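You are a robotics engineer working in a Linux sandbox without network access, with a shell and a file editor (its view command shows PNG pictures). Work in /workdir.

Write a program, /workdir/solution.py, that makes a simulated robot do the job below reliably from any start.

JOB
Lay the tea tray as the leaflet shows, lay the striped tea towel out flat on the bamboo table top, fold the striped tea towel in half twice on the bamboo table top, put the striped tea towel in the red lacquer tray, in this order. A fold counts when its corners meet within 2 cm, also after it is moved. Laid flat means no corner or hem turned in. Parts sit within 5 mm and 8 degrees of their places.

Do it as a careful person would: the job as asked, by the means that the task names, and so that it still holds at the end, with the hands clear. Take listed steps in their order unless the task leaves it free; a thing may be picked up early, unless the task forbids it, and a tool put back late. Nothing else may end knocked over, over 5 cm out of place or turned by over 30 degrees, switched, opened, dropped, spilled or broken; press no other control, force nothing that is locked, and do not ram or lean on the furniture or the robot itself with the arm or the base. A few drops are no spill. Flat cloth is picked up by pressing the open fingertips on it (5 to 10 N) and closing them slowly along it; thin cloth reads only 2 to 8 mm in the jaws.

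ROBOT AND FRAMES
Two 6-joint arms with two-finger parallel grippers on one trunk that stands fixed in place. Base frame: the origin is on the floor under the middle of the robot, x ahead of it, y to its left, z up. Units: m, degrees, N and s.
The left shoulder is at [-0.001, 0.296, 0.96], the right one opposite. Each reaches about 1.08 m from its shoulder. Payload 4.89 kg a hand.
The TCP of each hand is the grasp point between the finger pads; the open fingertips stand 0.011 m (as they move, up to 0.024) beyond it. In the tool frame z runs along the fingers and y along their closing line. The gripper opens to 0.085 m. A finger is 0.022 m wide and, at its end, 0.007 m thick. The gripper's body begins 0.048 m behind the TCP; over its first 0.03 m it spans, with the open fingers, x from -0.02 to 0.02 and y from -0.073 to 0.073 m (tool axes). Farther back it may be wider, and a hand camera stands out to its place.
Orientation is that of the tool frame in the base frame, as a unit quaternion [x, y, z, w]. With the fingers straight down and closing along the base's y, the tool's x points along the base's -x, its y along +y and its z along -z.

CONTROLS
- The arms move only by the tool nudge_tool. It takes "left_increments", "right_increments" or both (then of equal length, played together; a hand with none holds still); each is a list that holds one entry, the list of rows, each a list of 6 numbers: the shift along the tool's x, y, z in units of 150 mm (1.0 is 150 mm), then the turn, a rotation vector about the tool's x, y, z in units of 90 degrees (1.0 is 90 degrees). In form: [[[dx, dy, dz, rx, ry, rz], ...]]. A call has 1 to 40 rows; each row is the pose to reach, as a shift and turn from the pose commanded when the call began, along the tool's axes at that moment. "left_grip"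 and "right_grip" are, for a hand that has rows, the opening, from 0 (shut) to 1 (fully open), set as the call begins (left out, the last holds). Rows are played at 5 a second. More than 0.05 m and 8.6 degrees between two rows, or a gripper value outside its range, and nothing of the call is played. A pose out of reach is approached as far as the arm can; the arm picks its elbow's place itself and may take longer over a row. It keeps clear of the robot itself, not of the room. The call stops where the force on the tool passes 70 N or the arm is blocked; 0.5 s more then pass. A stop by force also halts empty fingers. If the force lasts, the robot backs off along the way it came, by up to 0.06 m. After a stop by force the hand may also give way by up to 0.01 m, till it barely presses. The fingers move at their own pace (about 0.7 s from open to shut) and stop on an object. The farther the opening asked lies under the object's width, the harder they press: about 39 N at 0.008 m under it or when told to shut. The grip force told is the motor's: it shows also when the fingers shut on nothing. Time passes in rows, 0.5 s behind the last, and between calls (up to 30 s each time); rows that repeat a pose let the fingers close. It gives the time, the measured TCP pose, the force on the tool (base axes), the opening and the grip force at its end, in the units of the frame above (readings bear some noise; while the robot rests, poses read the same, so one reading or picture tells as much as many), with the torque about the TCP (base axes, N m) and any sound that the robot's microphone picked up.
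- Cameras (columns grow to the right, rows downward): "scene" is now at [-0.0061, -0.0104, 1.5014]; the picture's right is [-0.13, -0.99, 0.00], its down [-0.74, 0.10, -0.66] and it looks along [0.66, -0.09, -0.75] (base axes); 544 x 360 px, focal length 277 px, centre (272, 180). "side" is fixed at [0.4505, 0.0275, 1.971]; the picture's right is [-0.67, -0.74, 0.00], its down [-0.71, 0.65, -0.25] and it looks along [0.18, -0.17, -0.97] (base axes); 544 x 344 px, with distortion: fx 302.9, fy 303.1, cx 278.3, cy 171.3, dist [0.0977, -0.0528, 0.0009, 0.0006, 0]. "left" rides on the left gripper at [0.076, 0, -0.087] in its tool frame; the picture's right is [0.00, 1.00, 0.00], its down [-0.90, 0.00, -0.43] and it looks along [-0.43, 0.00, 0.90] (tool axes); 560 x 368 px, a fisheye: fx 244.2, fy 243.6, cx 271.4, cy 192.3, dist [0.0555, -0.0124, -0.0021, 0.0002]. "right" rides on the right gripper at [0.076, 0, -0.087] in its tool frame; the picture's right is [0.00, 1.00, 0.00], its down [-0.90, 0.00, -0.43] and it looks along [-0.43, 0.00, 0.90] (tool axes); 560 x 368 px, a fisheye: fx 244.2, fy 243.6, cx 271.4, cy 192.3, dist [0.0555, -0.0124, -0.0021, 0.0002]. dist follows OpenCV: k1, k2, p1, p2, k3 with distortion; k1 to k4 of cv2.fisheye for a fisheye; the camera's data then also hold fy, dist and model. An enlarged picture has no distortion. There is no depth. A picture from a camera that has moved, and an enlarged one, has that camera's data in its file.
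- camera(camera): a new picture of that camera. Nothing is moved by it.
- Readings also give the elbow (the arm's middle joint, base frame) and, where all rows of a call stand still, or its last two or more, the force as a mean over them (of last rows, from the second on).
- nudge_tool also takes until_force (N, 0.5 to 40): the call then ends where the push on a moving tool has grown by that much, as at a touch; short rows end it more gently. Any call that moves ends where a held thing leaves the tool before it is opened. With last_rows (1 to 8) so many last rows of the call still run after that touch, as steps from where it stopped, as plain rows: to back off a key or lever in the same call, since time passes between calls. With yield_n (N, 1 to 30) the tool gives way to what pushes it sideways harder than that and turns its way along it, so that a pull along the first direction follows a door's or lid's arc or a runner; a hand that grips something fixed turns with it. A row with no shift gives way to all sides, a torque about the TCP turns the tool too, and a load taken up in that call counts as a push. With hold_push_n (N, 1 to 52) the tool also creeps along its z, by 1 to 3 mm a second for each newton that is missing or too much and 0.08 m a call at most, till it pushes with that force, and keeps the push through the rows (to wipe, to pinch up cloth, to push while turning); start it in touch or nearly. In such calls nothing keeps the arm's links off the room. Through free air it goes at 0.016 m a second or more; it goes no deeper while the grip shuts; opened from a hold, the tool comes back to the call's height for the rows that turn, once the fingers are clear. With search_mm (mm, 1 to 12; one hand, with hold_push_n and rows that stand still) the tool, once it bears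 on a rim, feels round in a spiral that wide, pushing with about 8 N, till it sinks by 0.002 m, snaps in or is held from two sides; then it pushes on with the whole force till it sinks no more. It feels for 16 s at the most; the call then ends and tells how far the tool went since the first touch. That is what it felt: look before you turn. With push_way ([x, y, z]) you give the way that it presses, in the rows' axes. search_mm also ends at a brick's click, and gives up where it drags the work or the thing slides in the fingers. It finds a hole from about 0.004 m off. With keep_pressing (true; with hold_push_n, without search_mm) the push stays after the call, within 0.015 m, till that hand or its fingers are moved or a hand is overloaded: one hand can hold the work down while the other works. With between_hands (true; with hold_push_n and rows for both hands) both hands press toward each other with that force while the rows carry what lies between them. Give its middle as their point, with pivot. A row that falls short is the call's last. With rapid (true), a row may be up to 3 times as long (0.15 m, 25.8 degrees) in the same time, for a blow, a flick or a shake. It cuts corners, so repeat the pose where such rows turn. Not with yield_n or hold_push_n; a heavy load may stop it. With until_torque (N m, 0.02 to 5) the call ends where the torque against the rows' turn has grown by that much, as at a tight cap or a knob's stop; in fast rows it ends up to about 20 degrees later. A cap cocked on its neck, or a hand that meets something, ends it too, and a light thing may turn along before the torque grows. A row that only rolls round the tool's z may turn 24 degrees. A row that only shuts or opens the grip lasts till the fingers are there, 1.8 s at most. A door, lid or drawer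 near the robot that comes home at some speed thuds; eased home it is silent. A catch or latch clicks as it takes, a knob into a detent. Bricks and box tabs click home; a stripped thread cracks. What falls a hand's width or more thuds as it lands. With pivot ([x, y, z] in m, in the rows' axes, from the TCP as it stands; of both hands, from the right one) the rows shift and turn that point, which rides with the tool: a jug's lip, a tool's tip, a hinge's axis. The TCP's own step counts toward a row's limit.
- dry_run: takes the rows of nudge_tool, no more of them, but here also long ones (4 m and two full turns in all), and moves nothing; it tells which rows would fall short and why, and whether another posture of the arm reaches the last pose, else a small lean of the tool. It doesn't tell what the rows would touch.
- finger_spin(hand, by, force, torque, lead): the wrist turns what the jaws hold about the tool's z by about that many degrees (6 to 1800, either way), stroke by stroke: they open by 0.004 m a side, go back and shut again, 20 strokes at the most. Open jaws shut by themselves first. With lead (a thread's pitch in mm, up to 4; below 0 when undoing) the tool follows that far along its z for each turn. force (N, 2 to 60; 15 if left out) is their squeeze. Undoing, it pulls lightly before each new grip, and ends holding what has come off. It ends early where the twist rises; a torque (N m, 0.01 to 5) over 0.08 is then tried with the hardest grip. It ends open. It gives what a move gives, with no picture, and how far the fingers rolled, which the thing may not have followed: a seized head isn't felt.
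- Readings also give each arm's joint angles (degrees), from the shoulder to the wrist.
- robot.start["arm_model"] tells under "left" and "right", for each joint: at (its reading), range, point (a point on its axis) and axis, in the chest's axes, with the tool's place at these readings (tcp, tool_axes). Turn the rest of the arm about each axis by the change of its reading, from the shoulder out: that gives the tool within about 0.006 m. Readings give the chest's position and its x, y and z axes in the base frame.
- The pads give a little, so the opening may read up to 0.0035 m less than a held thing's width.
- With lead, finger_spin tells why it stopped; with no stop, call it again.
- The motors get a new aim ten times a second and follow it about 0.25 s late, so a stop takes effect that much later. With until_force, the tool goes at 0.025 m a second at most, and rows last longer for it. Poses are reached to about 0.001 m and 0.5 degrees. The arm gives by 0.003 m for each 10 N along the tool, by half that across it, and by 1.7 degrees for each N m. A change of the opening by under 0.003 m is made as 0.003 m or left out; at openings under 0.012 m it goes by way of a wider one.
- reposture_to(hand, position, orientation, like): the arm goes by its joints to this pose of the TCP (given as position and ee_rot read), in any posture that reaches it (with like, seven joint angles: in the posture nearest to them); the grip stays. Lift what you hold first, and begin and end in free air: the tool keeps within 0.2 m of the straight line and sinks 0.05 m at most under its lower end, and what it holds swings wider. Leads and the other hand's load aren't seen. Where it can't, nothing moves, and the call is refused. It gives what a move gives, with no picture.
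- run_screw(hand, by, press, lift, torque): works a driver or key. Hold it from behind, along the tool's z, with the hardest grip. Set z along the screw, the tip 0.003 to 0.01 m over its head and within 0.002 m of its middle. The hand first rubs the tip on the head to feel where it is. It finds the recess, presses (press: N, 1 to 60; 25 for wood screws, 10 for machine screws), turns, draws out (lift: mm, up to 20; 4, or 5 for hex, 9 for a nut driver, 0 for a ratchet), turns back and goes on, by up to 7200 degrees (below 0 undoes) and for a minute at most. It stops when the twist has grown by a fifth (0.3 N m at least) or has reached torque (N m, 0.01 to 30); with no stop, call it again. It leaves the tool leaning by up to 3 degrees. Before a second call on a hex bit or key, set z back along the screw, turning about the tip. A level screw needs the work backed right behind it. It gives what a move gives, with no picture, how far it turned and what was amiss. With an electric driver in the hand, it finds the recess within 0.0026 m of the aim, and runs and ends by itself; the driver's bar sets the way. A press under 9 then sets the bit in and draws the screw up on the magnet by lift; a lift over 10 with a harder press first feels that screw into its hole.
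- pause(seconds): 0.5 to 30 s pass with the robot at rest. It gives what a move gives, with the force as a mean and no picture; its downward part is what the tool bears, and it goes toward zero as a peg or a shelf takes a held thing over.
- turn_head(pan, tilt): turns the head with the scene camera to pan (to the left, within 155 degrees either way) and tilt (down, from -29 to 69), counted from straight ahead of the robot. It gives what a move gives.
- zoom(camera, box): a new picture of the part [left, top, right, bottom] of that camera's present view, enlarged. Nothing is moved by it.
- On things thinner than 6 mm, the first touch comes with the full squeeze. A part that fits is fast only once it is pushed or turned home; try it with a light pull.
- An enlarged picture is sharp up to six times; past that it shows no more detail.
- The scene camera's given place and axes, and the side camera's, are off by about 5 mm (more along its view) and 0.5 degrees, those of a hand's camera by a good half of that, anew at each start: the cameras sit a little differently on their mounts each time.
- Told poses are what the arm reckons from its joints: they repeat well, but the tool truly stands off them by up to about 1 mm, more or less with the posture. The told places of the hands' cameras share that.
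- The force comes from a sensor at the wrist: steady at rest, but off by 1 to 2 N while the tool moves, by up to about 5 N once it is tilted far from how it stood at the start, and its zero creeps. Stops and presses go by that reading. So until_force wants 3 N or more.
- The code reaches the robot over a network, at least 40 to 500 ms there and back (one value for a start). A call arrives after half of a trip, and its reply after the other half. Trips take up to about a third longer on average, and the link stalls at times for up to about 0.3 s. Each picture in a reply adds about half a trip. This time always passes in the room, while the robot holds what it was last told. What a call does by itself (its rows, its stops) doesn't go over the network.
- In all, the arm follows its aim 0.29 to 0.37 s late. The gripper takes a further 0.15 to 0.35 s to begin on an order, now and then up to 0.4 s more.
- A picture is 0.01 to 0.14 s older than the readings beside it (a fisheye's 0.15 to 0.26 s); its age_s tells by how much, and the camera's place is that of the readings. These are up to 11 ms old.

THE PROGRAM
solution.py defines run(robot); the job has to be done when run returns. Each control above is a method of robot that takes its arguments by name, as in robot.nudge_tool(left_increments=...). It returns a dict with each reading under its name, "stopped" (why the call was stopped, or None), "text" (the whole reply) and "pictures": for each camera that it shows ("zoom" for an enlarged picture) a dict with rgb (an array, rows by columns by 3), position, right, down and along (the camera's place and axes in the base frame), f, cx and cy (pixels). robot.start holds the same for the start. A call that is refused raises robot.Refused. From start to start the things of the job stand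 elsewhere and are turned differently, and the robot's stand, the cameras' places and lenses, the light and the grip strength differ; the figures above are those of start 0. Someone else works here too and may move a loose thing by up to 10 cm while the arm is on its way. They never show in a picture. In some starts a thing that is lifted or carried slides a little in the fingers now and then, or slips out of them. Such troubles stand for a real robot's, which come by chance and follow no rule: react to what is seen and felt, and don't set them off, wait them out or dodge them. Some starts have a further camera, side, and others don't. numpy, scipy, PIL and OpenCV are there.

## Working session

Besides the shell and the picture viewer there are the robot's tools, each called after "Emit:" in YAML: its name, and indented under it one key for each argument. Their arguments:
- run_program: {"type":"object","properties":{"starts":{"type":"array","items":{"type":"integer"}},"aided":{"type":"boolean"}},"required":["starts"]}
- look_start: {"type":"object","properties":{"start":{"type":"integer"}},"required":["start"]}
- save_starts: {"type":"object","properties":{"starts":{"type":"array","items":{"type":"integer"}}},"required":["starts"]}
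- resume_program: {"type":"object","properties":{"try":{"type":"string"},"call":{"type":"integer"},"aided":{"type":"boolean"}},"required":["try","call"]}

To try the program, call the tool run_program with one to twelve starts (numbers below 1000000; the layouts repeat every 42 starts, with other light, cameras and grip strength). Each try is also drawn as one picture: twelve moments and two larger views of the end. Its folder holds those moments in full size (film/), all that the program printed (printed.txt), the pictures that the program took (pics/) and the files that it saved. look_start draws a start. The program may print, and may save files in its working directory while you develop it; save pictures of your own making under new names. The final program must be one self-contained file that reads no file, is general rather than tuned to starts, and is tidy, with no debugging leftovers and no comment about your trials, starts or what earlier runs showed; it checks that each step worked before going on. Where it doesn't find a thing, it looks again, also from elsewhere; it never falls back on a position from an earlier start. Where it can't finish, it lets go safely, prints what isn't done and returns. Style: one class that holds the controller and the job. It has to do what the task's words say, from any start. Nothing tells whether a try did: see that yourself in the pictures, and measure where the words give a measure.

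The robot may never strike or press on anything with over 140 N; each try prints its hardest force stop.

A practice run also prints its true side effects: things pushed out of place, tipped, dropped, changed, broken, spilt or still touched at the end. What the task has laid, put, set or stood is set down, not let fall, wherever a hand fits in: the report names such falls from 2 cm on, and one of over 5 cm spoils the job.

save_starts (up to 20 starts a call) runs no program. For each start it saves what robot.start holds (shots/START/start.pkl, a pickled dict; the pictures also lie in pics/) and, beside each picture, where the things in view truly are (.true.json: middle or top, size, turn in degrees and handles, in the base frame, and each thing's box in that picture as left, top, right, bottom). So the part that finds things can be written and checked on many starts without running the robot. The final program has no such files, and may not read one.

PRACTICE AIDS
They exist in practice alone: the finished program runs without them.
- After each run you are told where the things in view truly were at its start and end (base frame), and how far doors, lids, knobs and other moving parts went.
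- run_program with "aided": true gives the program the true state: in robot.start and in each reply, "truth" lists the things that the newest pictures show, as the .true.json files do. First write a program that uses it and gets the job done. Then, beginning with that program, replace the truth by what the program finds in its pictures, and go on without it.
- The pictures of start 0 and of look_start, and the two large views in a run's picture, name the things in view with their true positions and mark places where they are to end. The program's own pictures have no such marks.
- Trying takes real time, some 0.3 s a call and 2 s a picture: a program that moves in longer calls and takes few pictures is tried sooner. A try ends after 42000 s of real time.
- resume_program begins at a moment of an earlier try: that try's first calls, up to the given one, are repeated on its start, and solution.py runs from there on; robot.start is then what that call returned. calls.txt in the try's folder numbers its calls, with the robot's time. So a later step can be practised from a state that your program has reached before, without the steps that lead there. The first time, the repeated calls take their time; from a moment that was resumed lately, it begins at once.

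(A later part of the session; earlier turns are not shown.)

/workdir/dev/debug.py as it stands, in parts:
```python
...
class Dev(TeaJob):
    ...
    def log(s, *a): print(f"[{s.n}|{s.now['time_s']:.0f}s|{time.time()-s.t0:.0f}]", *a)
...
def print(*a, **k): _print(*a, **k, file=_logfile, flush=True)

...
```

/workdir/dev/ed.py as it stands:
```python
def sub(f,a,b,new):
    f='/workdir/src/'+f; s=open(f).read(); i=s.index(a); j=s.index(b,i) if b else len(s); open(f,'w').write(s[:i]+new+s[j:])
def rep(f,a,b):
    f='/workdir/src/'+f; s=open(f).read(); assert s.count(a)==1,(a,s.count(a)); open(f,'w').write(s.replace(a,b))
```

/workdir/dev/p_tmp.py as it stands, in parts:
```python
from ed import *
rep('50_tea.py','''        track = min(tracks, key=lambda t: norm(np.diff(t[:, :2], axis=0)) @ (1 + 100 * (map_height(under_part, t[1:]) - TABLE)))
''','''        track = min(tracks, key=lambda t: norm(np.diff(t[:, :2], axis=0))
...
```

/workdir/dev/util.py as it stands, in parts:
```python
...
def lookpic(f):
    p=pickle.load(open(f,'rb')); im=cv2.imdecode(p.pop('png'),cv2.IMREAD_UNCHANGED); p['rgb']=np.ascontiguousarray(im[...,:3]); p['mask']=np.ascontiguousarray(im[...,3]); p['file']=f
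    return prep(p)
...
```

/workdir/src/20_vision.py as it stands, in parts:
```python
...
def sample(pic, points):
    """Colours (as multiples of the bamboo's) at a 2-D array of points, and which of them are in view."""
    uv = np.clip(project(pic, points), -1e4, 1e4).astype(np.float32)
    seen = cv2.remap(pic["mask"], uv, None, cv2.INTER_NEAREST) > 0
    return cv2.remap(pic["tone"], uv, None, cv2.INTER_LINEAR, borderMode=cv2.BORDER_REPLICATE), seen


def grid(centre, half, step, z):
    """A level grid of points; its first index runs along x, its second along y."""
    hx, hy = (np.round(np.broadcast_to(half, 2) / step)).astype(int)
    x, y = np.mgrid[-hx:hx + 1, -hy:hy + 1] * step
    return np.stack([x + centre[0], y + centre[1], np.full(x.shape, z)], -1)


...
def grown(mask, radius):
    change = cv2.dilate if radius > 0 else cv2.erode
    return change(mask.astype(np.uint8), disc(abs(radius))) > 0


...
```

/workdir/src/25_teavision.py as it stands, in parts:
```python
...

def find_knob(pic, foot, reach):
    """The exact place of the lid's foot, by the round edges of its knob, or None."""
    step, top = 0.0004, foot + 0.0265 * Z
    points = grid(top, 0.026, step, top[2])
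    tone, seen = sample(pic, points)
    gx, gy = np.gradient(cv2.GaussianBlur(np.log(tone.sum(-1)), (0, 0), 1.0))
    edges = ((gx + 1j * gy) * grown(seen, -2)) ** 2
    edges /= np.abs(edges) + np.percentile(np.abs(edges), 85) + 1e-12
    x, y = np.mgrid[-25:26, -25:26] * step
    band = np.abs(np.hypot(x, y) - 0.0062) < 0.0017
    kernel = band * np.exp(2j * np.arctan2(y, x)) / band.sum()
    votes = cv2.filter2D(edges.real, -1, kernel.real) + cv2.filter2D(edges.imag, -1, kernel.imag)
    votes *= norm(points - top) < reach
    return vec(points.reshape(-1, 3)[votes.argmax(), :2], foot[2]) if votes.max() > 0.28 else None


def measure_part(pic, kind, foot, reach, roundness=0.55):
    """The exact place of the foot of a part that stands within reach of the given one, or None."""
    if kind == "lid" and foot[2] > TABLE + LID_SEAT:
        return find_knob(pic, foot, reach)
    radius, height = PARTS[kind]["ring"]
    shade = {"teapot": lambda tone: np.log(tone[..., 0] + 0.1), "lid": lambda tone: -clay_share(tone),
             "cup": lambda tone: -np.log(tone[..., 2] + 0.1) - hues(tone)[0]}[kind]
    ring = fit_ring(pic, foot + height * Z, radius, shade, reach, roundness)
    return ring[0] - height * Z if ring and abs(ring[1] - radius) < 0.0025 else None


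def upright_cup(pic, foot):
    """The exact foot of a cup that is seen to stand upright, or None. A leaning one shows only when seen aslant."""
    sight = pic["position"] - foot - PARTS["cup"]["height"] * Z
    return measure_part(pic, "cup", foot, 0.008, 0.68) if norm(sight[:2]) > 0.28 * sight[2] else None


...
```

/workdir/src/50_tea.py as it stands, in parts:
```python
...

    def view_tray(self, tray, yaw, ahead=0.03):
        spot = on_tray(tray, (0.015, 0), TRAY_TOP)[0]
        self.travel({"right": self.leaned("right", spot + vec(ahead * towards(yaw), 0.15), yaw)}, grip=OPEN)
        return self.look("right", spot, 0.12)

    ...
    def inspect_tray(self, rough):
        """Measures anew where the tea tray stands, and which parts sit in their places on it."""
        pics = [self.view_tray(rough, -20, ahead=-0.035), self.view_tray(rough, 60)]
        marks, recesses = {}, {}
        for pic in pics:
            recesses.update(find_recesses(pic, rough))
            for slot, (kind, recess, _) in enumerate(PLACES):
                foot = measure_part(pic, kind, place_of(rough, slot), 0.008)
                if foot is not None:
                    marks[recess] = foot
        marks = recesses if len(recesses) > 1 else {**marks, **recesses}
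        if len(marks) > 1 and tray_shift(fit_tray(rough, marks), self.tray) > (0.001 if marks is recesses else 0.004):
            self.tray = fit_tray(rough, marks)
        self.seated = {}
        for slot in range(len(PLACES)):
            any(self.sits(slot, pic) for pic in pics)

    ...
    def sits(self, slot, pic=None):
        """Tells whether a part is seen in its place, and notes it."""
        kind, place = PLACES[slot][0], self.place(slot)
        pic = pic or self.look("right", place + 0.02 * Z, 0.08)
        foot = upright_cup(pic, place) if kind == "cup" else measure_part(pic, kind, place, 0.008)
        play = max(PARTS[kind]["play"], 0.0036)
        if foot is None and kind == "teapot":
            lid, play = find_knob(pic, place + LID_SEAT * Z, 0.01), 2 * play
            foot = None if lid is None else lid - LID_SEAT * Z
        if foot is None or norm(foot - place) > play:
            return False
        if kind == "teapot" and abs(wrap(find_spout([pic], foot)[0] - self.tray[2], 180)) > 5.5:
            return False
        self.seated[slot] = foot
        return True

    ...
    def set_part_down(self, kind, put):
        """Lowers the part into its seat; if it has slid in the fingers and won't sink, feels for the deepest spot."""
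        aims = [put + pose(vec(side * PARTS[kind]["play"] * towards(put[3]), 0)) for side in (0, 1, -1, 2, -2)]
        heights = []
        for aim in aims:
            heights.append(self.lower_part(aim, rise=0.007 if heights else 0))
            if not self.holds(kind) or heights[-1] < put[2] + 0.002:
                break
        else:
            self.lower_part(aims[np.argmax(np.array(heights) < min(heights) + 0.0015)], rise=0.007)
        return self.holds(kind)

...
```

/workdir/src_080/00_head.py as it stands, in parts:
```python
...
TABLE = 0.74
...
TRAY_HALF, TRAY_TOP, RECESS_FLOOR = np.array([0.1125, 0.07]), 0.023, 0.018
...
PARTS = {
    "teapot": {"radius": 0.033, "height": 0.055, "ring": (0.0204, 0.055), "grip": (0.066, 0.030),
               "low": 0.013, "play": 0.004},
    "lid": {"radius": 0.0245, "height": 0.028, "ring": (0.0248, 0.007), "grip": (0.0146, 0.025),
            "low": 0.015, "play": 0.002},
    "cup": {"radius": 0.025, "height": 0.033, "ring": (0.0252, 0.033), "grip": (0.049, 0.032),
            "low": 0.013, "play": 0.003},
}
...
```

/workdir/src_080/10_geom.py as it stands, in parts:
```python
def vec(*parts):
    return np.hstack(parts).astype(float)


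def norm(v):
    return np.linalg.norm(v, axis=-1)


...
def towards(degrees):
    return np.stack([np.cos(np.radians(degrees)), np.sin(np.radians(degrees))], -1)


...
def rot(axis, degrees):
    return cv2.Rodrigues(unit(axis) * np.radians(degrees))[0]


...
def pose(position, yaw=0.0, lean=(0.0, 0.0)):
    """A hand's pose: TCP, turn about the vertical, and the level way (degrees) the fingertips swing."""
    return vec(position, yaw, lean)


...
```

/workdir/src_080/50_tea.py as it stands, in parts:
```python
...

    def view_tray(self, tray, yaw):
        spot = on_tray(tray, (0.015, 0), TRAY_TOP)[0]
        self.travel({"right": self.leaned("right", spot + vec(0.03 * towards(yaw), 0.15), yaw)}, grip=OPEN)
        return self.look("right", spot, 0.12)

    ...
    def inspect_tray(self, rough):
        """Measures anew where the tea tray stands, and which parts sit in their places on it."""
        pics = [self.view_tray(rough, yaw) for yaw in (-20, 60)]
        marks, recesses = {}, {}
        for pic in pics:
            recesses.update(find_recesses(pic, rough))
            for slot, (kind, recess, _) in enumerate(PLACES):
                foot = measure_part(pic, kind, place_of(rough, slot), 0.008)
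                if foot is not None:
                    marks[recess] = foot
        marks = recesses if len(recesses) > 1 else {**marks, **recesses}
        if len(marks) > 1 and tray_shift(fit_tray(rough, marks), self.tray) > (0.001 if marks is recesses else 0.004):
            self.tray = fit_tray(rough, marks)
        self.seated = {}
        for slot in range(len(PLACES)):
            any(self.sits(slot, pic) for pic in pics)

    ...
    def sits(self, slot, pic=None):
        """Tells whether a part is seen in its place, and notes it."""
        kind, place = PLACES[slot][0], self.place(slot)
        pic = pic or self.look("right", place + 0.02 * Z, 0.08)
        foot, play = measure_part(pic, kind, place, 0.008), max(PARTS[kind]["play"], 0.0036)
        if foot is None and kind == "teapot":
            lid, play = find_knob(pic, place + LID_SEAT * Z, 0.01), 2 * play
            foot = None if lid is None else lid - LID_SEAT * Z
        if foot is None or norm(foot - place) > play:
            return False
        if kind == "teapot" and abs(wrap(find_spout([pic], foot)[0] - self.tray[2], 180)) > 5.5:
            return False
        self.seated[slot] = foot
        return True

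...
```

```bash
cd /workdir && cat src/60_cloth.py src/90_run.py
```

```text
    # ---------------------------------------------------------------- handling cloth

    def rest(self, hand):
        spot = vec(self.front + 0.05, self.wall + 0.54 + 0.35 * SIDE[hand], 1.0)
        if norm(self.tip(hand) - spot) > 0.03:
            self.travel({hand: self.leaned(hand, spot)})

    def look_down(self, centre, height, radius):
        """An enlarged picture of a spot on the table, from the right camera that high over it."""
        self.rest("left")
        spot = vec(centre[0] + 0.076 - 0.1 * height, centre[1], TABLE + height - 0.1)
        self.travel({"right": self.leaned("right", spot)}, TABLE + 0.11, grip=OPEN)
        return self.look("right", vec(centre, TABLE), radius)

    def survey(self):
        """The towel as it lies; if it isn't on the free strip, it is sought round about."""
        for x, y in ((0.2, 0.03), (0.25, 0.22), (0.3, -0.15), (0.1, 0.1)):
            centre = vec(self.front + x, self.lane + y)
            view = towel_view(self.look_down(centre, 0.47, 0.31), centre, 0.31, self.front, self.back)
            if covered(view) > 0.08:
                return view
        raise RuntimeError("the towel was not found")

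    def find_red_tray(self):
        """Finds the red tray, and the middle of the free strip between it and the tea tray."""
        for x, y in ((0.22, 0.68), (0.15, 0.66), (0.3, 0.68), (0.22, 0.6)):
            centre = vec(self.front + x, self.wall + y)
            found = find_red_tray(self.look_down(centre, 0.45, 0.31), centre)
            if found:
                middle, turn = self.red_tray = found
                self.lane = (self.tray[1] + TRAY_HALF[0] + middle[1] - np.abs(towards(90 - turn)) @ RED_TRAY / 2) / 2
                return found
        raise RuntimeError("the red tray was not found")

    def obstacles(self):
        """How high things stand that the fingers must keep off; beyond the table's edge they can't press."""
        points = map_points()
        rim = np.abs(depth_in(self.red_tray, points) - 0.003) < 0.003
        low = np.maximum(RED_RIM * rim, 0.004 * (points[..., 0] < self.front - 0.012))
        return widened(np.maximum(self.fixtures(), TABLE + low), 0.007)

    def pinch_pose(self, hand, spot, ridge, yaw=0.0, tilt=0.0, opening=PINCH, askew=0):
        """The pose that pinches up a ridge with that heading, as near to a yaw and a tilt as can be, or None."""
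        ground, yaw = self.obstacles(), yaw + wrap(ridge - yaw, 180)
        swept = np.vstack([hand_hull(width) for width in np.linspace(0, opening, 3)])
        changes = [(turn, more) for turn in range(-askew, askew + 1, 15) for more in range(-40, 41, 10)
                   if abs(tilt + more) < 46 and abs(yaw + turn) < 170]
        for turn, more in sorted(changes, key=lambda change: np.hypot(1.5 * change[0], change[1])):
            lean = towards(yaw + turn) * (tilt + more)
            place = spot + towards(ridge) * 0.012 * abs(turn) / 45 + 0.008 * unit(lean)
            p = tip_pose(vec(place, TABLE + 0.002), yaw + turn, lean, opening)
            hull = p[:3] + swept @ axes(p).T
            if ((hull[:, 2] > map_height(ground, hull)).all() and self.possible(hand, above(p, 0.03), opening)
                    and self.posture(hand, above(p, 0.03))[2] < CRAMPED):
                return p
        return None

    def corner_pose(self, hand, tip, along, inward, yaw):
        """The pose that pinches a ridge along one hem of a corner, or else in some other way."""
        for ridge, across in ((along, inward), (inward, along)):
            p = self.pinch_pose(hand, tip + 0.018 * ridge + 0.03 * across, heading(ridge), yaw)
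            if p is not None:
                return p
        return self.end_pose(hand, tip, unit(along + inward), yaw)

    def end_pose(self, hand, tip, inward, yaw):
        """The pose that gathers up an end of the towel, whatever its shape."""
        return self.pinch_pose(hand, tip + 0.028 * inward, heading(inward), yaw, 10, askew=45)

    def can_take(self, poses):
        return all(p is not None for p in poses.values()) and self.gap_between(poses) > 0.015

    def hover(self, poses, opening):
        if any(p is None for p in poses.values()):
            raise RuntimeError("the towel lies where the fingers can't get at it")
        self.travel({h: above(p, 0.03) for h, p in poses.items()}, TABLE + 0.1, grip=opening)

    def press(self, poses, force, **how):
        self.move({h: [above(p, 0.002)] for h, p in poses.items()}, speed=0.05)
        self.set_grip(poses, None, hold=6, hold_push_n=force, **how)

    def lift_off(self, hands, by=0.05 * Z, speed=0.1):
        self.move({h: [self.in_reach(h, self.shifted(h, by))] for h in hands}, speed)

    def ease_off(self, hands):
        """Lifts fingertips that have pressed on cloth, slowly, so that it doesn't cling to them."""
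        self.lift_off(hands, 0.014 * Z, speed=0.007)
        self.lift_off(hands, 0.03 * Z)

    def let_go(self, hands):
        self.set_grip(hands, 0.05, hold=4)
        self.lift_off(hands)

    def pinch(self, poses, opening=PINCH):
        """Presses the open fingertips on the cloth, shuts them along it and lifts it a little.
        A hand that gets none tries again; if one loses it, it is laid back."""
        self.hover(poses, opening)
        empty = poses
        for _ in range(2):
            self.press(empty, 8)
            self.set_grip(empty, 0, hold=5, hold_push_n=8)
            empty = {h: p for h, p in empty.items() if h not in self.holding()}
            if not empty:
                self.lift_off(poses, speed=0.12)
                break
            self.move({h: [above(p, 0.012)] for h, p in empty.items()}, speed=0.05, hold=1)
            self.set_grip(empty, opening, hold=3)
        if set(poses) <= set(self.holding()):
            return
        self.move({h: [above(p, 0.012)] for h, p in poses.items()}, speed=0.05, hold=1)
        self.let_go(poses)
        raise RuntimeError("the fingers got no hold of the towel")

    def holding(self, layers=1):
        return [h for h in HANDS if layers * LAYER < self.opening(h) < 0.018]

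    def carry(self, paths, speed=0.2, **how):
        stopped = self.move(paths, speed, **how)
        if set(paths) - set(self.holding()):
            raise RuntimeError("the towel has left the fingers")
        if stopped and "until_force" not in how:
            raise RuntimeError(f"the towel was held up ({stopped})")

    def side_by_side(self, track, span, yaws):
        return {h: [self.leaned(h, spot + SIDE[h] * span / 2 * Y, yaws[h], opening=0) for spot in track] for h in HANDS}

    def hang_taut(self, spot, longest, yaws):
        """Lifts the towel between both hands and draws it taut; tells how far apart they then are."""
        apart = self.tip("left") - self.tip("right")
        span = np.clip(norm(apart), 0.14, longest) - 0.015
        halfway = (apart + span * Y) / 2
        bulge = pose((span * unit(halfway) - halfway) / 2)
        self.carry({h: [(self.at(h) + end) / 2 + SIDE[h] * bulge, end]
                    for h, (end,) in self.side_by_side([spot], span, yaws).items()}, hold=2)
        self.carry(self.side_by_side([spot], longest, yaws), speed=0.008 + (longest - span) / 25, until_force=3.5)
        return self.tip("left")[1] - self.tip("right")[1] - 0.005

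    def put_towel_down(self):
        """Lays whatever hangs in the fingers in a streak on the free strip, and lets go."""
        hands = self.holding()
        if not hands:
            return
        for hand in set(HANDS) - set(hands):
            self.let_go([hand])
            self.rest(hand)
        middle = np.mean([self.tip(h) for h in hands], axis=0)
        depth = min(0.26, 0.71 - self.front) if "left" in hands else 0.26
        streak = -vec(depth, STREAK[hands[0]] if len(hands) == 1 else 0, 0)
        end = vec(self.front + 0.11, self.lane + 0.56 * streak[1], TABLE + 0.015)
        track = laying_track(end, unit(streak), norm(streak), 0)
        lifted = [vec(spot[:2], TABLE + (0.48 if len(hands) == 1 else 0.35)) for spot in (middle, track[0])]
        self.move({h: [self.leaned(h, spot + (self.tip(h) - middle) * (1, 1, 0), self.at(h)[3], opening=0)
                       for spot in (*lifted, *track)] for h in hands}, speed=0.15)
        self.let_go(hands)

    def recover(self, trouble):
        """Frees the hands after a step has failed, and looks for the red tray unless the towel hides it."""
        print(f"Taking the towel anew: {trouble}.")
        self.put_towel_down()
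        with contextlib.suppress(RuntimeError):
            self.find_red_tray()

    # ---------------------------------------------------------------- spreading the towel

    def spread_towel(self, lying):
        """Looks at the towel and works on it, again and again till it lies flat; gives its corners."""
        done, allowed = [lying], STANDING
        for _ in range(30):
            view = self.survey()
            sheet = lies_as(view, TOWEL, 0.012, 0.035)
            gaps = np.zeros(4) if sheet is None else corner_gaps(view, sheet)
            curled = np.flatnonzero(gaps > (max(0.0077, 0.0005 * len(done)) if done[-1] == "stroked" else CURLED))
            standing = sheet is not None and self.seeming_jut(sheet[1]) > allowed
            if sheet is not None and len(curled) == 0 and not standing:
                return sheet
            allowed += 0.008 * standing
            try:
                if done[-1] == "doubled":
                    self.put_leaflet_back(view)
                if len(curled) and done[-1] != "stroked" and not standing:
                    done.append("stroked")
                    for k in curled:
                        self.stroke_out(sheet, k, 0.022 + 2 * gaps[k])
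                else:
                    done.append(self.open_further(view, done, turn_over=sheet is not None))
            except RuntimeError as trouble:
                done.append("shaken")
                self.recover(trouble)
        raise RuntimeError("the towel would not lie flat")

    def seeming_jut(self, corner):
        """How far the far right corner seems to jut out from low over the towel, as it does if it stands up."""
        yaw = -65
        spot = vec(corner - 0.075 * towards(yaw), TABLE + 0.045)
        self.travel({"right": self.leaned("right", spot, yaw, 35 * towards(yaw))}, TABLE + 0.11, grip=OPEN)
        return reach_beyond(self.look("right", vec(corner, TABLE), 0.06), corner, self.back)

    def put_leaflet_back(self, view):
        """If the towel has dragged the leaflet into the free strip, pushes its foot back to where it stood."""
        paper = view["points"][view["paper"] & (view["points"][..., 1] > self.lane - 0.13)]
        if paper[:, 0].min(initial=np.inf) > self.back - 0.025:
            return
        foot = paper[paper[:, 0].argmin()]
        start, end = (self.leaned("right", vec(x, foot[1] - 0.025, TABLE + 0.006), opening=0)
                      for x in (foot[0] - 0.03, self.back - 0.008))
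        self.hover({"right": start}, 0)
        self.go("right", start, end, until_force=8)
        self.lift_off(["right"], 0.04 * (Z - X))

    def open_further(self, view, done, turn_over):
        """Takes the towel by the best hold that it offers and lays it anew; tells how it was laid.
        The edge that trailed last is the cleanest; taken by its near edge, the towel is drawn in face down."""
        drawn = done[-1] == "drawn"
        ends = edge_ends(view, -X if drawn or turn_over else X) if lies_open(view) else None
        whole = ends and norm(ends["left"][0] - ends["right"][0]) > TOWEL[1] - (0.05 if drawn else 0.025)
        if whole and drawn:
            self.lay_flat(self.take_edge(ends))
            return "flat"
        if whole and done[-5:].count("flat") < 2:
            yaws = self.take_edge(ends)
        else:
            yaws = done[-1] == "doubled" and self.take_short_edge(view)
        if yaws:
            self.draw_over_edge(yaws)
            return "drawn"
        if done[-1] == "doubled":
            ends_free = covered(view) > 0.56 and done[-2] != "doubled"
        else:
            ends_free = (done[-1] in ("heaped", "drawn") or done[-4:] == 2 * ["shaken", "trailed"]
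                         or extent(view) > (0.38 if done[-1] == "folded" else 0.34))
        if ends_free and self.take_ends(view, slant=(0, 0.15, -0.15)[done.count("doubled") % 3]):
            self.lay_doubled()
            return "doubled"
        trailed = done[-1] in ("doubled", "shaken")
        if trailed:
            self.take_outermost(view, 45 if done[-1] == "shaken" else 90 * (-1) ** len(done), 0.01)
        else:
            self.take_top_layer(view)
        self.put_towel_down()
        return "trailed" if trailed else "shaken"

    def take_outermost(self, view, way, inset):
        """Pinches the towel with one hand, as far out toward a heading as can be, that far inside its outline."""
        depth = VIEW_STEP * ndimage.distance_transform_edt(view["towel"])
        cloth = view["points"][depth > min(inset, 0.8 * depth.max())][:, :2]
        for spot in cloth[np.argsort(-cloth @ towards(way))][::150]:
            hand = "left" if spot[1] > self.lane + (0.23 if spot[0] < self.front + 0.15 else 0.15) else "right"
            p = self.pinch_pose(hand, spot, way, askew=90)
            if p is not None:
                self.rest(OTHER[hand])
                self.pinch({hand: p})
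                return hand
        raise RuntimeError("the towel lies where it can't be pinched")

    def take_top_layer(self, view):
        """Pinches one layer alone if it can, so that the folds fall open when it is lifted."""
        for way in (135, 45, -45) if covered(view) > 0.4 else (45, 135, -45):
            if self.holding():
                self.let_go(self.holding())
            if self.opening(self.take_outermost(view, way, 0.035)) < 0.0028:
                return

    def take_ends(self, view, slant):
        """Pinches two ends of the towel that lie far apart, whatever its shape; tells whether it could.
        The slant favours one diagonal, so that a hem that was caught doubled hangs free the next time."""
        line, own = outline(view)
        line = line[own & (line[:, 0] > self.front + 0.015)]
        if len(line) == 0:
            return False
        pairs = [{h: end_of(view, line, SIDE[h] * towards(way)) for h in HANDS} for way in range(30, 166, 15)]
        spans = np.array([ends["left"][0] - ends["right"][0] for ends in pairs])
        for k in np.argsort(slant * spans[:, 0] - norm(spans), kind="stable"):
            turn = wrap(heading(spans[k]) - 90)
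            poses = {h: self.end_pose(h, *pairs[k][h], np.clip(turn - 75 * SIDE[h], -100, 100)) for h in HANDS}
            if abs(turn) < 95 and self.can_take(poses):
                self.pinch(poses)
                return True
        return False

    def lay_doubled(self):
        """Lays the towel down doubled along the line between the hands, so that a corner trails."""
< truncated lines 283-301 >
....clip(p[3] + turn, -140, 140) for h, p in poses.items()}
        return None

    def take_edge(self, ends):
        """Pinches both corners of an edge; gives the hands' yaws that square it up."""
        for order in (1, -1):
            poses = {h: self.corner_pose(h, tip, *hems[::order], -89 * SIDE[h]) for h, (tip, *hems) in ends.items()}
            if self.can_take(poses):
                self.pinch(poses)
                return {h: poses[h][3] + wrap(-90 * SIDE[h] - heading(end[1])) for h, end in ends.items()}
        raise RuntimeError("the towel's edge lies where the hands can't get at it")

    def draw_over_edge(self, yaws):
        """Lets the towel hang in front of the table and draws it in over the edge, which smooths it."""
        edge = vec(self.front, self.lane, TABLE)
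        span = self.hang_taut(edge + (0.1, 0, 0.37), TOWEL[1] - 0.03, yaws)
        track = edge + [(-0.05, 0, 0.36), (-0.05, 0, 0.15), (0.06, 0, 0.04), (0.2, 0, 0.025), (0.345, 0, 0.015)]
        self.carry(self.side_by_side(track, span, yaws), speed=0.15)
        self.let_go(HANDS)

    def lay_flat(self, yaws):
        """Lays the towel out toward the robot, lets the held hem unroll over the table's edge and slides it in."""
        edge = vec(self.front, self.lane, TABLE)
        track = [*laying_track(edge + (0.04, 0, 0.02), -X, 0.3, 0.04), edge + (-0.008, 0, 0.018)]
        span = self.hang_taut(edge + (0.25, 0, 0.36), TOWEL[1] - 0.03, yaws)
        self.carry(self.side_by_side([track[0] + 0.03 * Z], span, yaws), speed=0.12, hold=3)
        self.carry(self.side_by_side(track, span, yaws), speed=0.15, hold=1)
        self.let_go(HANDS)
        poses = {h: self.leaned(h, edge + (0.34, 0.11 * SIDE[h], 0.001), -60 * SIDE[h], opening=0) - pose(0.09 * X)
                 for h in HANDS}
        self.hover(poses, 0)
        self.press(poses, 5)
        room = min(0.08, self.back - self.front - 0.318)
        self.move({h: [self.shifted(h, room * X)] for h in HANDS}, speed=0.05, hold=2, hold_push_n=5)
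        self.ease_off(HANDS)

    def stroke_out(self, sheet, k, length, folded=False):
        """Strokes a corner outward with the shut fingertips, while the other hand holds the towel down."""
        hand, other = HANDS if k > 1 else HANDS[::-1]
        top, inset, lean = (TABLE + 0.0045, 0.04, 15) if folded else (TABLE + 0.001, 0.06, 0)
        outward = unit(unit(sheet[k] - sheet[k - 1]) + unit(sheet[k] - sheet[k - 3]))
        corner = self.leaned(hand, vec(sheet[k], top + 0.0035), wrap(heading(outward) + 90, 180), opening=0)
        start, end = (corner - pose(vec(inside * outward, 0)) for inside in (length, 0.006))
        pin = self.leaned(other, vec(sheet[k - 2] + inset * outward, top), -60 * SIDE[other], lean * outward, 0)
        self.hover({hand: start, other: pin}, 0)
        self.press({other: pin}, 7, keep_pressing=True)
        self.go(hand, start, speed=0.04, hold=2)
        self.go(hand, end, speed=0.02, hold=1)
        self.set_grip([hand], None, hold=6, hold_push_n=6)
        self.ease_off(HANDS)

    # ---------------------------------------------------------------- folding the towel

    def first_fold(self, sheet):
        """Pinches the towel at both ends of its middle line and lifts it till the halves hang together.
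        They are drawn in over the table's edge, behind fingertips that lean like a brush."""
        ends = {"left": sheet[2:].mean(0) + (0.003, 0), "right": sheet[:2].mean(0) + (0.0025, 0)}
        ridge = unit(ends["left"] - ends["right"])
        self.pinch({h: self.pinch_pose(h, ends[h] - 0.02 * SIDE[h] * ridge, heading(ridge), -90 * SIDE[h], 0, CREASE)
                    for h in HANDS}, CREASE)
        span, edge = norm(self.tip("left") - self.tip("right")) - 0.001, vec(self.front, self.lane, TABLE)
        track = ((0.18, 0.19, 0), (-0.06, 0.2, 0), (-0.06, 0.08, 0),
                 (0.04, 0.035, 10), (0.12, 0.02, 25), (0.2, 0.006, BRUSH))
        paths = {h: [self.leaned(h, edge + (x, SIDE[h] * span / 2, z), -90 * SIDE[h], -lean * X[:2], 0)
                     for x, z, lean in track] for h in HANDS}
        self.carry({h: path[:2] for h, path in paths.items()}, speed=0.12, hold=3)
        self.carry({h: path[2:] for h, path in paths.items()}, speed=0.1)
        self.slip_off(HANDS, 0.03 * (Z + X))
        return self.folded(HALVED)

    def slide(self, spot, yaw, track):
        """Presses open fingertips on the towel at a spot, and leads them through places and turns.
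        They hold it best when they stand upright."""
        track = np.vstack([vec(spot, 0), track])
        for hand, tilt in (("left", 0), ("right", 0), ("left", 10), ("left", 20)):
            path = [tip_pose(vec(x, y, TABLE + 0.005), yaw + turn, tilt * towards(yaw + turn), OPEN)
                    for x, y, turn in track]
            if all(self.possible(hand, above(p, 0.03)) for p in path):
                break
        self.rest(OTHER[hand])
        self.hover({hand: path[0]}, OPEN)
        self.press({hand: path[0]}, 9)
        sunk = self.at(hand)[2] - path[0][2]
        self.go(hand, *(above(p, sunk) for p in path[1:]), speed=0.05, turn=25, hold=1, hold_push_n=9)
        self.ease_off([hand])

    def turn_to_edge(self, sheet, size, sense, side):
        """Gives the folded towel a quarter turn, and slides it till its near end juts over the table's edge.
        Yields its corners when it lies so; if that end is missed, it is slid there anew."""
        turn = 90 + 92 * sense - heading(sheet[2:].sum(0) - sheet[:2].sum(0))
        lengths = norm(sheet[[2, 3]] - sheet[[1, 0]])[::-sense, None]
        track = ((0.16, self.lane, 0.33), (0.18, self.lane, 0.67), (0.17, side, 1))
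        self.slide(sheet.mean(0), -25 - 45 * sense, [(self.front + x, y, share * turn) for x, y, share in track])
        sheet = self.folded(size, slack=0.03, blunt=0.016)
        for tolerance in (0.005, 0.007, 0.01, 0.013):
            end, turn = sheet[[0, 3]].mean(0), -heading(sheet[1] + sheet[2] - sheet[0] - sheet[3])
            self.slide(end + 0.07 * towards(-turn), -turn, [(self.front + 0.069 - JUT, side, turn)])
            sheet = self.jutting(size, lengths)
            if np.abs(sheet[[0, 3], 0] + JUT - self.front).max() < tolerance:
                yield sheet
                sheet = self.jutting(size, lengths)
        raise RuntimeError("the towel's end could not be taken at the table's edge")

    def jutting(self, size, lengths):
        """The towel's corners at the table's edge. The near ones droop, so they are reckoned from the far ones."""
        sheet = self.folded(size, slack=0.04, blunt=0.04)
        sheet[[0, 3]] = sheet[[1, 2]] + lengths * unit(sheet[0] + sheet[3] - sheet[1] - sheet[2])
        return sheet

    def scoop_poses(self, hand, widest, side, best, leaning, lower=-1):
        """The poses that lead the lower finger down beside a jutting corner, under it, and up with it."""
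        for lean, way in [(leaning - less, best - SIDE[hand] * off) for less in (0, 5) for off in range(0, 19, 2)]:
            # A hand that has to lean over the table keeps its knuckle above it.
            poses, deepest = [], -0.01 if abs(way) > 92 else -np.inf
            for inside, height, share in SCOOPING:
                spot, opening = vec(self.front, side - inside * SIDE[hand], TABLE + max(height, deepest)), share * widest
                p = pose(spot, way + 90 * lower, lean * towards(way))
                p = p - pose(axes(p) @ (0, lower * opening / 2, fingertip(opening)))
                hull = p[:3] + hand_hull(opening) @ axes(p).T
                lowest = hull[hull[:, 2] < TABLE + 0.003]
                poses.append(p + pose((self.front - 0.002 - lowest[:, 0].max()) * X))
            if all(self.possible(hand, p, PINCH) for p in [above(poses[0], 0.06), *poses]):
                return poses
        raise RuntimeError(f"the {hand} hand can't reach under the towel's end")

    def scoop(self, corners, widest, layers):
        """Takes jutting corners by their faces, and tells whether it got them with all their layers.
        One hand shuts before the other, which might else draw the cloth out of it."""
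        poses = {h: self.scoop_poses(h, widest, *how) for h, how in corners.items()}
        self.travel({h: way[0] for h, way in poses.items()}, TABLE + 0.1, grip=widest)
        for hands, stage in [(poses, k) for k in range(1, 6)] + [([h], k) for h in poses for k in (6, 7)]:
            step, share = {h: [poses[h][stage]] for h in hands}, SCOOPING[stage][2]
            # Cloth that settles between the closing fingers may stop a move once.
            if all(self.move(step, 0.05, grip=share * widest, hold=1 if share else 3) for _ in range(2)):
                raise RuntimeError("a hand was stopped at the table's edge")
        if set(poses) <= set(self.holding(layers)):
            return True
        self.move({h: [way[3], way[0]] for h, way in poses.items()}, 0.03, grip=widest)
        return False

    def second_fold(self, sheet, skew):
        """Takes one end of the towel by its corners and turns it over like a page, then smooths the loose corners.
        The skew is how much longer one diagonal of the flat towel was; the outermost corner is then another one."""
        for sheet in self.turn_to_edge(sheet, HALVED[::-1], -1, self.lane + 0.04):
            corners = {"left": sheet[3] - (0, 0.006), "right": sheet[0]}
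            if self.scoop({h: (corner[1], *SCOOP[h]) for h, corner in corners.items()}, 0.066, layers=2):
                break
        half, paths = (self.tip("left")[1] - self.tip("right")[1]) / 2 - 0.001, {}
        for hand, (way, lean) in SCOOP.items():
            start = self.tip(hand) - 0.003 * SIDE[hand] * Y
            end = vec(sheet[1:3].mean(0) + SIDE[hand] * half * unit(sheet[2] - sheet[1]), TABLE + 0.006)
            end[:2] += corners[hand][0] - start[0] + 0.006 + 0.45 * skew, -0.0025
            held, last = vec(way - 90, lean * towards(way)), vec(TURNED[hand], 0, -BRUSH * SIDE[hand])
            paths[hand] = [self.leaned(hand, start + share * (end - start) + (0, -SIDE[hand] * slack, height), yaw, lean, 0)
                           for share, height, rolled, slack, flatter in PAGE
                           for yaw, *lean in [held + rolled * (last - held) - flatter * SIDE[hand] * Z]]
        self.carry(paths, speed=0.1, hold=1)
        self.set_grip(HANDS, 0.02, hold=4)
        self.move({h: [self.shifted(h, (0, 0.032 * SIDE[h], 0.008))] for h in HANDS}, speed=0.05)
        self.stroke_out(self.folded(QUARTERED[::-1], blunt=(0.013, 0.016, 0.025, 0.013)), 2, 0.052, folded=True)
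        return self.folded(QUARTERED[::-1], blunt=(0.013, 0.016, 0.013, 0.013))

    def slip_off(self, hands, by):
        """Opens the fingers just enough to leave a fold lying, and draws them away."""
        self.move({h: [self.shifted(h, 0.007 * Z)] for h in hands}, speed=0.01, grip=0.022, hold=4)
        self.lift_off(hands, by, speed=0.06)

    def folded(self, size, **tolerances):
        sheet = lies_as(self.survey(), size, **tolerances)
        if sheet is None:
            raise RuntimeError("the fold came out uneven")
        return sheet

    def put_in_tray(self, sheet):
        """Takes the folded towel where its corners meet and draws it low over the rim, so that it never hangs.
        It trails like a cart, and so comes square in the tray at the end of a pull along the diagonal."""
        for sheet in self.turn_to_edge(sheet, QUARTERED, 1, self.lane):
            self.find_red_tray()
            self.rest("right")
            if self.scoop({"left": (sheet[3, 1], -45, 40, 1)}, OPEN, layers=4):
                break
        middle, turn = self.red_tray
        yaw, goal = self.at("left")[3], vec(middle, TABLE) + rot(Z, turn) @ (0.05, 0.068, 0.013)
        spots, swings = min((trailing_track(self.tip("left"), goal, turn + way) for way in range(38, 58, 2)),
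                            key=lambda track: abs(track[1][-1] - turn + 87))
        path = [self.leaned("left", spot, yaw + swing, BRUSH * towards(yaw + swing - 90), 0)
                for spot, swing in zip(spots, swings)]
        self.carry({"left": path}, speed=0.06, turn=25, hold=1)
        self.slip_off(["left"], vec(0.025 * towards(turn + 45), 0.035))
        self.settle_in_tray()

    def settle_in_tray(self):
        """Sees that the towel lies folded within the tray, and slides it to the middle if it hangs over the rim."""
        for _ in range(3):
            middle = self.red_tray[0]
            pic = self.look_down(middle - (0, 0.08), 0.45, 0.25)
            view = towel_view(pic, middle, 0.2, self.front, height=RED_FLOOR + 0.004)
            sheet = lies_as(view, QUARTERED[::-1], blunt=(0.013, 0.016, 0.0085, 0.013), over=(0.007, 0.012))
            if sheet is None:
                break
            middle, turn = self.red_tray = find_red_tray(pic, middle) or self.find_red_tray()
            if depth_in(self.red_tray, sheet).min() > -0.003:
                return
            spin = turn + 90 - heading(sheet[2:].sum(0) - sheet[:2].sum(0))
            self.slide(sheet.mean(0), 0, [vec(middle + 0.008 * unit(middle - sheet.mean(0)), spin)])
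        raise RuntimeError("the towel came to lie untidily in the tray")

    # ---------------------------------------------------------------- the job

    def put_towel_away(self):
        self.find_red_tray()
        for lying in ["heaped"] + 9 * ["folded"]:
            try:
                flat = self.spread_towel(lying)
                skew = norm(flat[0] - flat[2]) - norm(flat[1] - flat[3])
                return self.put_in_tray(self.second_fold(self.first_fold(flat), skew))
            except RuntimeError as trouble:
                self.recover(trouble)
            if self.now["time_s"] > PATIENCE:
                break
        raise RuntimeError("the towel would not stay neatly folded")

    def work(self):
        """Does the steps in their order; where one can't be finished, lets go and says what isn't done."""
        steps = (("finding the table and the tea tray", self.find_workplace, self.put_part_down),
                 ("laying the tea tray", self.lay_tea_tray, self.put_part_down),
                 ("spreading and folding the towel into the red tray", self.put_towel_away, self.put_towel_down),
                 ("seeing that the tea tray is still laid", self.lay_tea_tray, self.put_part_down))
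        troubles = (RuntimeError, self.robot.Refused)
        for number, (_, step, let_go) in enumerate(steps):
            try:
                step()
            except troubles as trouble:
                print(f"Stopped, as {trouble}. Not done: {'; '.join(name for name, _, _ in steps[number:])}.")
                with contextlib.suppress(*troubles):
                    let_go()
                break
        for hand in HANDS if self.tray is not None else ():
            with contextlib.suppress(*troubles):
                self.rest(hand)


def run(robot):
    TeaJob(robot).work()
```

```bash
cd /workdir && cp src_080/20_vision.py src_080/25_teavision.py src/ && python3 - <<'E'
exec(open('dev/ed.py').read())
sub('25_teavision.py','def find_knob','def measure_part','''def circle_votes(pic, middle, radius, width, faint):
    """Points round a middle, and how clearly a level circle shows round each, be it lighter or darker inside.
    So many percent of the picture's edges count as faint."""
    step = 0.0004
    points = grid(middle, 0.026, step, middle[2])
    tone, seen = sample(pic, points)
    gx, gy = np.gradient(cv2.GaussianBlur(np.log(tone.sum(-1)), (0, 0), 1.0))
    edges = ((gx + 1j * gy) * grown(seen, -2)) ** 2
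    edges /= np.abs(edges) + np.percentile(np.abs(edges), faint) + 1e-12
    x, y = np.mgrid[-30:31, -30:31] * step
    band = np.abs(np.hypot(x, y) - radius) < width
    kernel = band * np.exp(2j * np.arctan2(y, x)) / band.sum()
    return points, cv2.filter2D(edges.real, -1, kernel.real) + cv2.filter2D(edges.imag, -1, kernel.imag)


def find_knob(pic, foot, reach):
    """The exact place of the lid's foot, by the round edges of its knob, or None."""
    top = foot + 0.0265 * Z
    points, votes = circle_votes(pic, top, 0.0062, 0.0017, 85)
    votes *= norm(points - top) < reach
    return vec(points.reshape(-1, 3)[votes.argmax(), :2], foot[2]) if votes.max() > 0.28 else None


def cup_leans(pic, foot):
    """Tells whether the bottom inside a cup lies off the middle of its rim."""
    radius, height = PARTS["cup"]["bottom"]
    points, votes = circle_votes(pic, foot + height * Z, radius, 0.0005, 50)
    off = norm(points[..., :2] - foot[:2])
    return votes[off < 0.0015].max() <= 0.65 * votes[off < 0.008].max()


''')
rep('00_head.py','''            "low": 0.013, "play": 0.003},''','''            "low": 0.013, "play": 0.003, "bottom": (0.0113, 0.0077)},''')
rep('50_tea.py','def view_tray(self, tray, yaw, ahead=0.03):','def view_tray(self, tray, yaw):')
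rep('50_tea.py','vec(ahead * towards(yaw), 0.15)','vec(0.03 * towards(yaw), 0.15)')
rep('50_tea.py','pics = [self.view_tray(rough, -20, ahead=-0.035), self.view_tray(rough, 60)]','pics = [self.view_tray(rough, yaw) for yaw in (-20, 60)]')
rep('50_tea.py','''        foot = upright_cup(pic, place) if kind == "cup" else measure_part(pic, kind, place, 0.008)
        play = max(PARTS[kind]["play"], 0.0036)
''','''        foot, play = measure_part(pic, kind, place, 0.008), max(PARTS[kind]["play"], 0.0036)
''')
rep('50_tea.py','''        if foot is None or norm(foot - place) > play:
''','''        if foot is None or norm(foot - place) > play or kind == "cup" and cup_leans(pic, foot):
''')
rep('50_tea.py','''        """Lowers the part into its seat; if it has slid in the fingers and won't sink, feels for the deepest spot."""
        aims = [put + pose(vec(side * PARTS[kind]["play"] * towards(put[3]), 0)) for side in (0, 1, -1, 2, -2)]
''','''        """Lowers the part into its seat; if it won't sink, feels round for the deepest spot."""
        aims = [put + pose(PARTS[kind]["play"] * rot(Z, put[3]) @ (ahead, aside, 0))
                for ahead, aside in ((0, 0), (1, 0), (-1, 0), (0, 1), (0, -1), (2, 0), (-2, 0))]
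''')
E
cat > dev/t78.py <<'E'
exec(open('/workdir/dev/util.py').read())
from multiprocessing import Pool
cv2.setNumThreads(1)
def one(d):
    R=[]
    for f in sorted(glob.glob(d+'/look*.pkl')):
        try: p=pickle.load(open(f,'rb'))
        except Exception: continue
        if p['tag'] not in('inspect_tray','lay_tea_tray','sits') or p.get('model')=='fisheye': continue
        cups=[t for t in p['truth'].get('small tea cup',[]) if .77<t['centre'][2]<.785 and t['tilt']<20]
        if not cups: continue
        p=lookpic(f)
        for t in cups:
            g=vec(t['centre'][:2],TABLE+RECESS_FLOOR); foot=measure_part(p,'cup',g,.008)
            if foot is None: continue
            e=p['position']-foot-.033*Z
            points,votes=circle_votes(p,foot+.0077*Z,.0113,.0005,50); off=norm(points[...,:2]-foot[:2])
            R.append((f[5:],p['tag'],t['tilt'],np.degrees(np.arctan2(norm(e[:2]),e[2])),votes[off<.0015].max()/votes[off<.008].max(),cup_leans(p,foot)))
    return R
R=sum(Pool(8).map(one,sorted(glob.glob('runs/0[4-9][0-9]_start*'))),[])
for r in R:
    if r[2]>3: print(*r)
for tag in('inspect_tray','lay_tea_tray','sits'):
    U=np.array([r[3:] for r in R if r[2]<=3 and r[1]==tag],float); print(tag,len(U),U[:,2].sum(),np.percentile(U[:,1],[0,.5,2,10]).round(2))
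E
python3 dev/t78.py; grep -n "def pose\|def rot\b\|def rot(" -A4 src/10_geom.py
```

```text
052_start16/look096.pkl lay_tea_tray 12 21.652953203776633 0.26480782 True
052_start16/look100.pkl inspect_tray 12 8.772752566737147 0.16778077 True
052_start31/look100.pkl inspect_tray 11 5.880538781828126 0.3232069 True
052_start8/look087.pkl inspect_tray 11 6.43339131214398 0.30295703 True
052_start8/look089.pkl inspect_tray 11 11.191710394390878 0.4236188 True
052_start8/look102.pkl lay_tea_tray 11 6.093046270765976 0.25069115 True
052_start8/look106.pkl inspect_tray 11 6.331726406705572 0.3681012 True
052_start8/look108.pkl inspect_tray 11 11.111021950431986 0.4506423 True
052_start8/look276.pkl inspect_tray 11 6.304205351923613 0.34907845 True
052_start8/look278.pkl inspect_tray 11 10.721613817721293 0.40394998 True
082_start565/look070.pkl inspect_tray 11 18.04941333909435 0.46308115 True
083_start8/look100.pkl inspect_tray 11 18.789800019195145 0.27962473 True
inspect_tray 1604 0.0 [0.67 0.74 0.81 0.99]
lay_tea_tray 918 109.0 [-0.42  0.13  0.27  0.56]
sits 35 1.0 [0.64 0.65 0.67 0.84]
27:def rot(axis, degrees):
28-    return cv2.Rodrigues(unit(axis) * np.radians(degrees))[0]
29-
30-
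31-def rotvec(R):
--
35:def pose(position, yaw=0.0, lean=(0.0, 0.0)):
36-    """A hand's pose: TCP, turn about the vertical, and the level way (degrees) the fingertips swing."""
37-    return vec(position, yaw, lean)
38-
39-
--
50:def pose_of(position, R):
51-    lean = unit(R[:2, 2]) * np.degrees(np.arccos(np.clip(-R[2, 2], -1, 1)))
52-    turn = axes(pose(position, 0.0, lean)).T @ R
53-    return pose(position, -heading(turn[:2, 0]), lean)
54-
```

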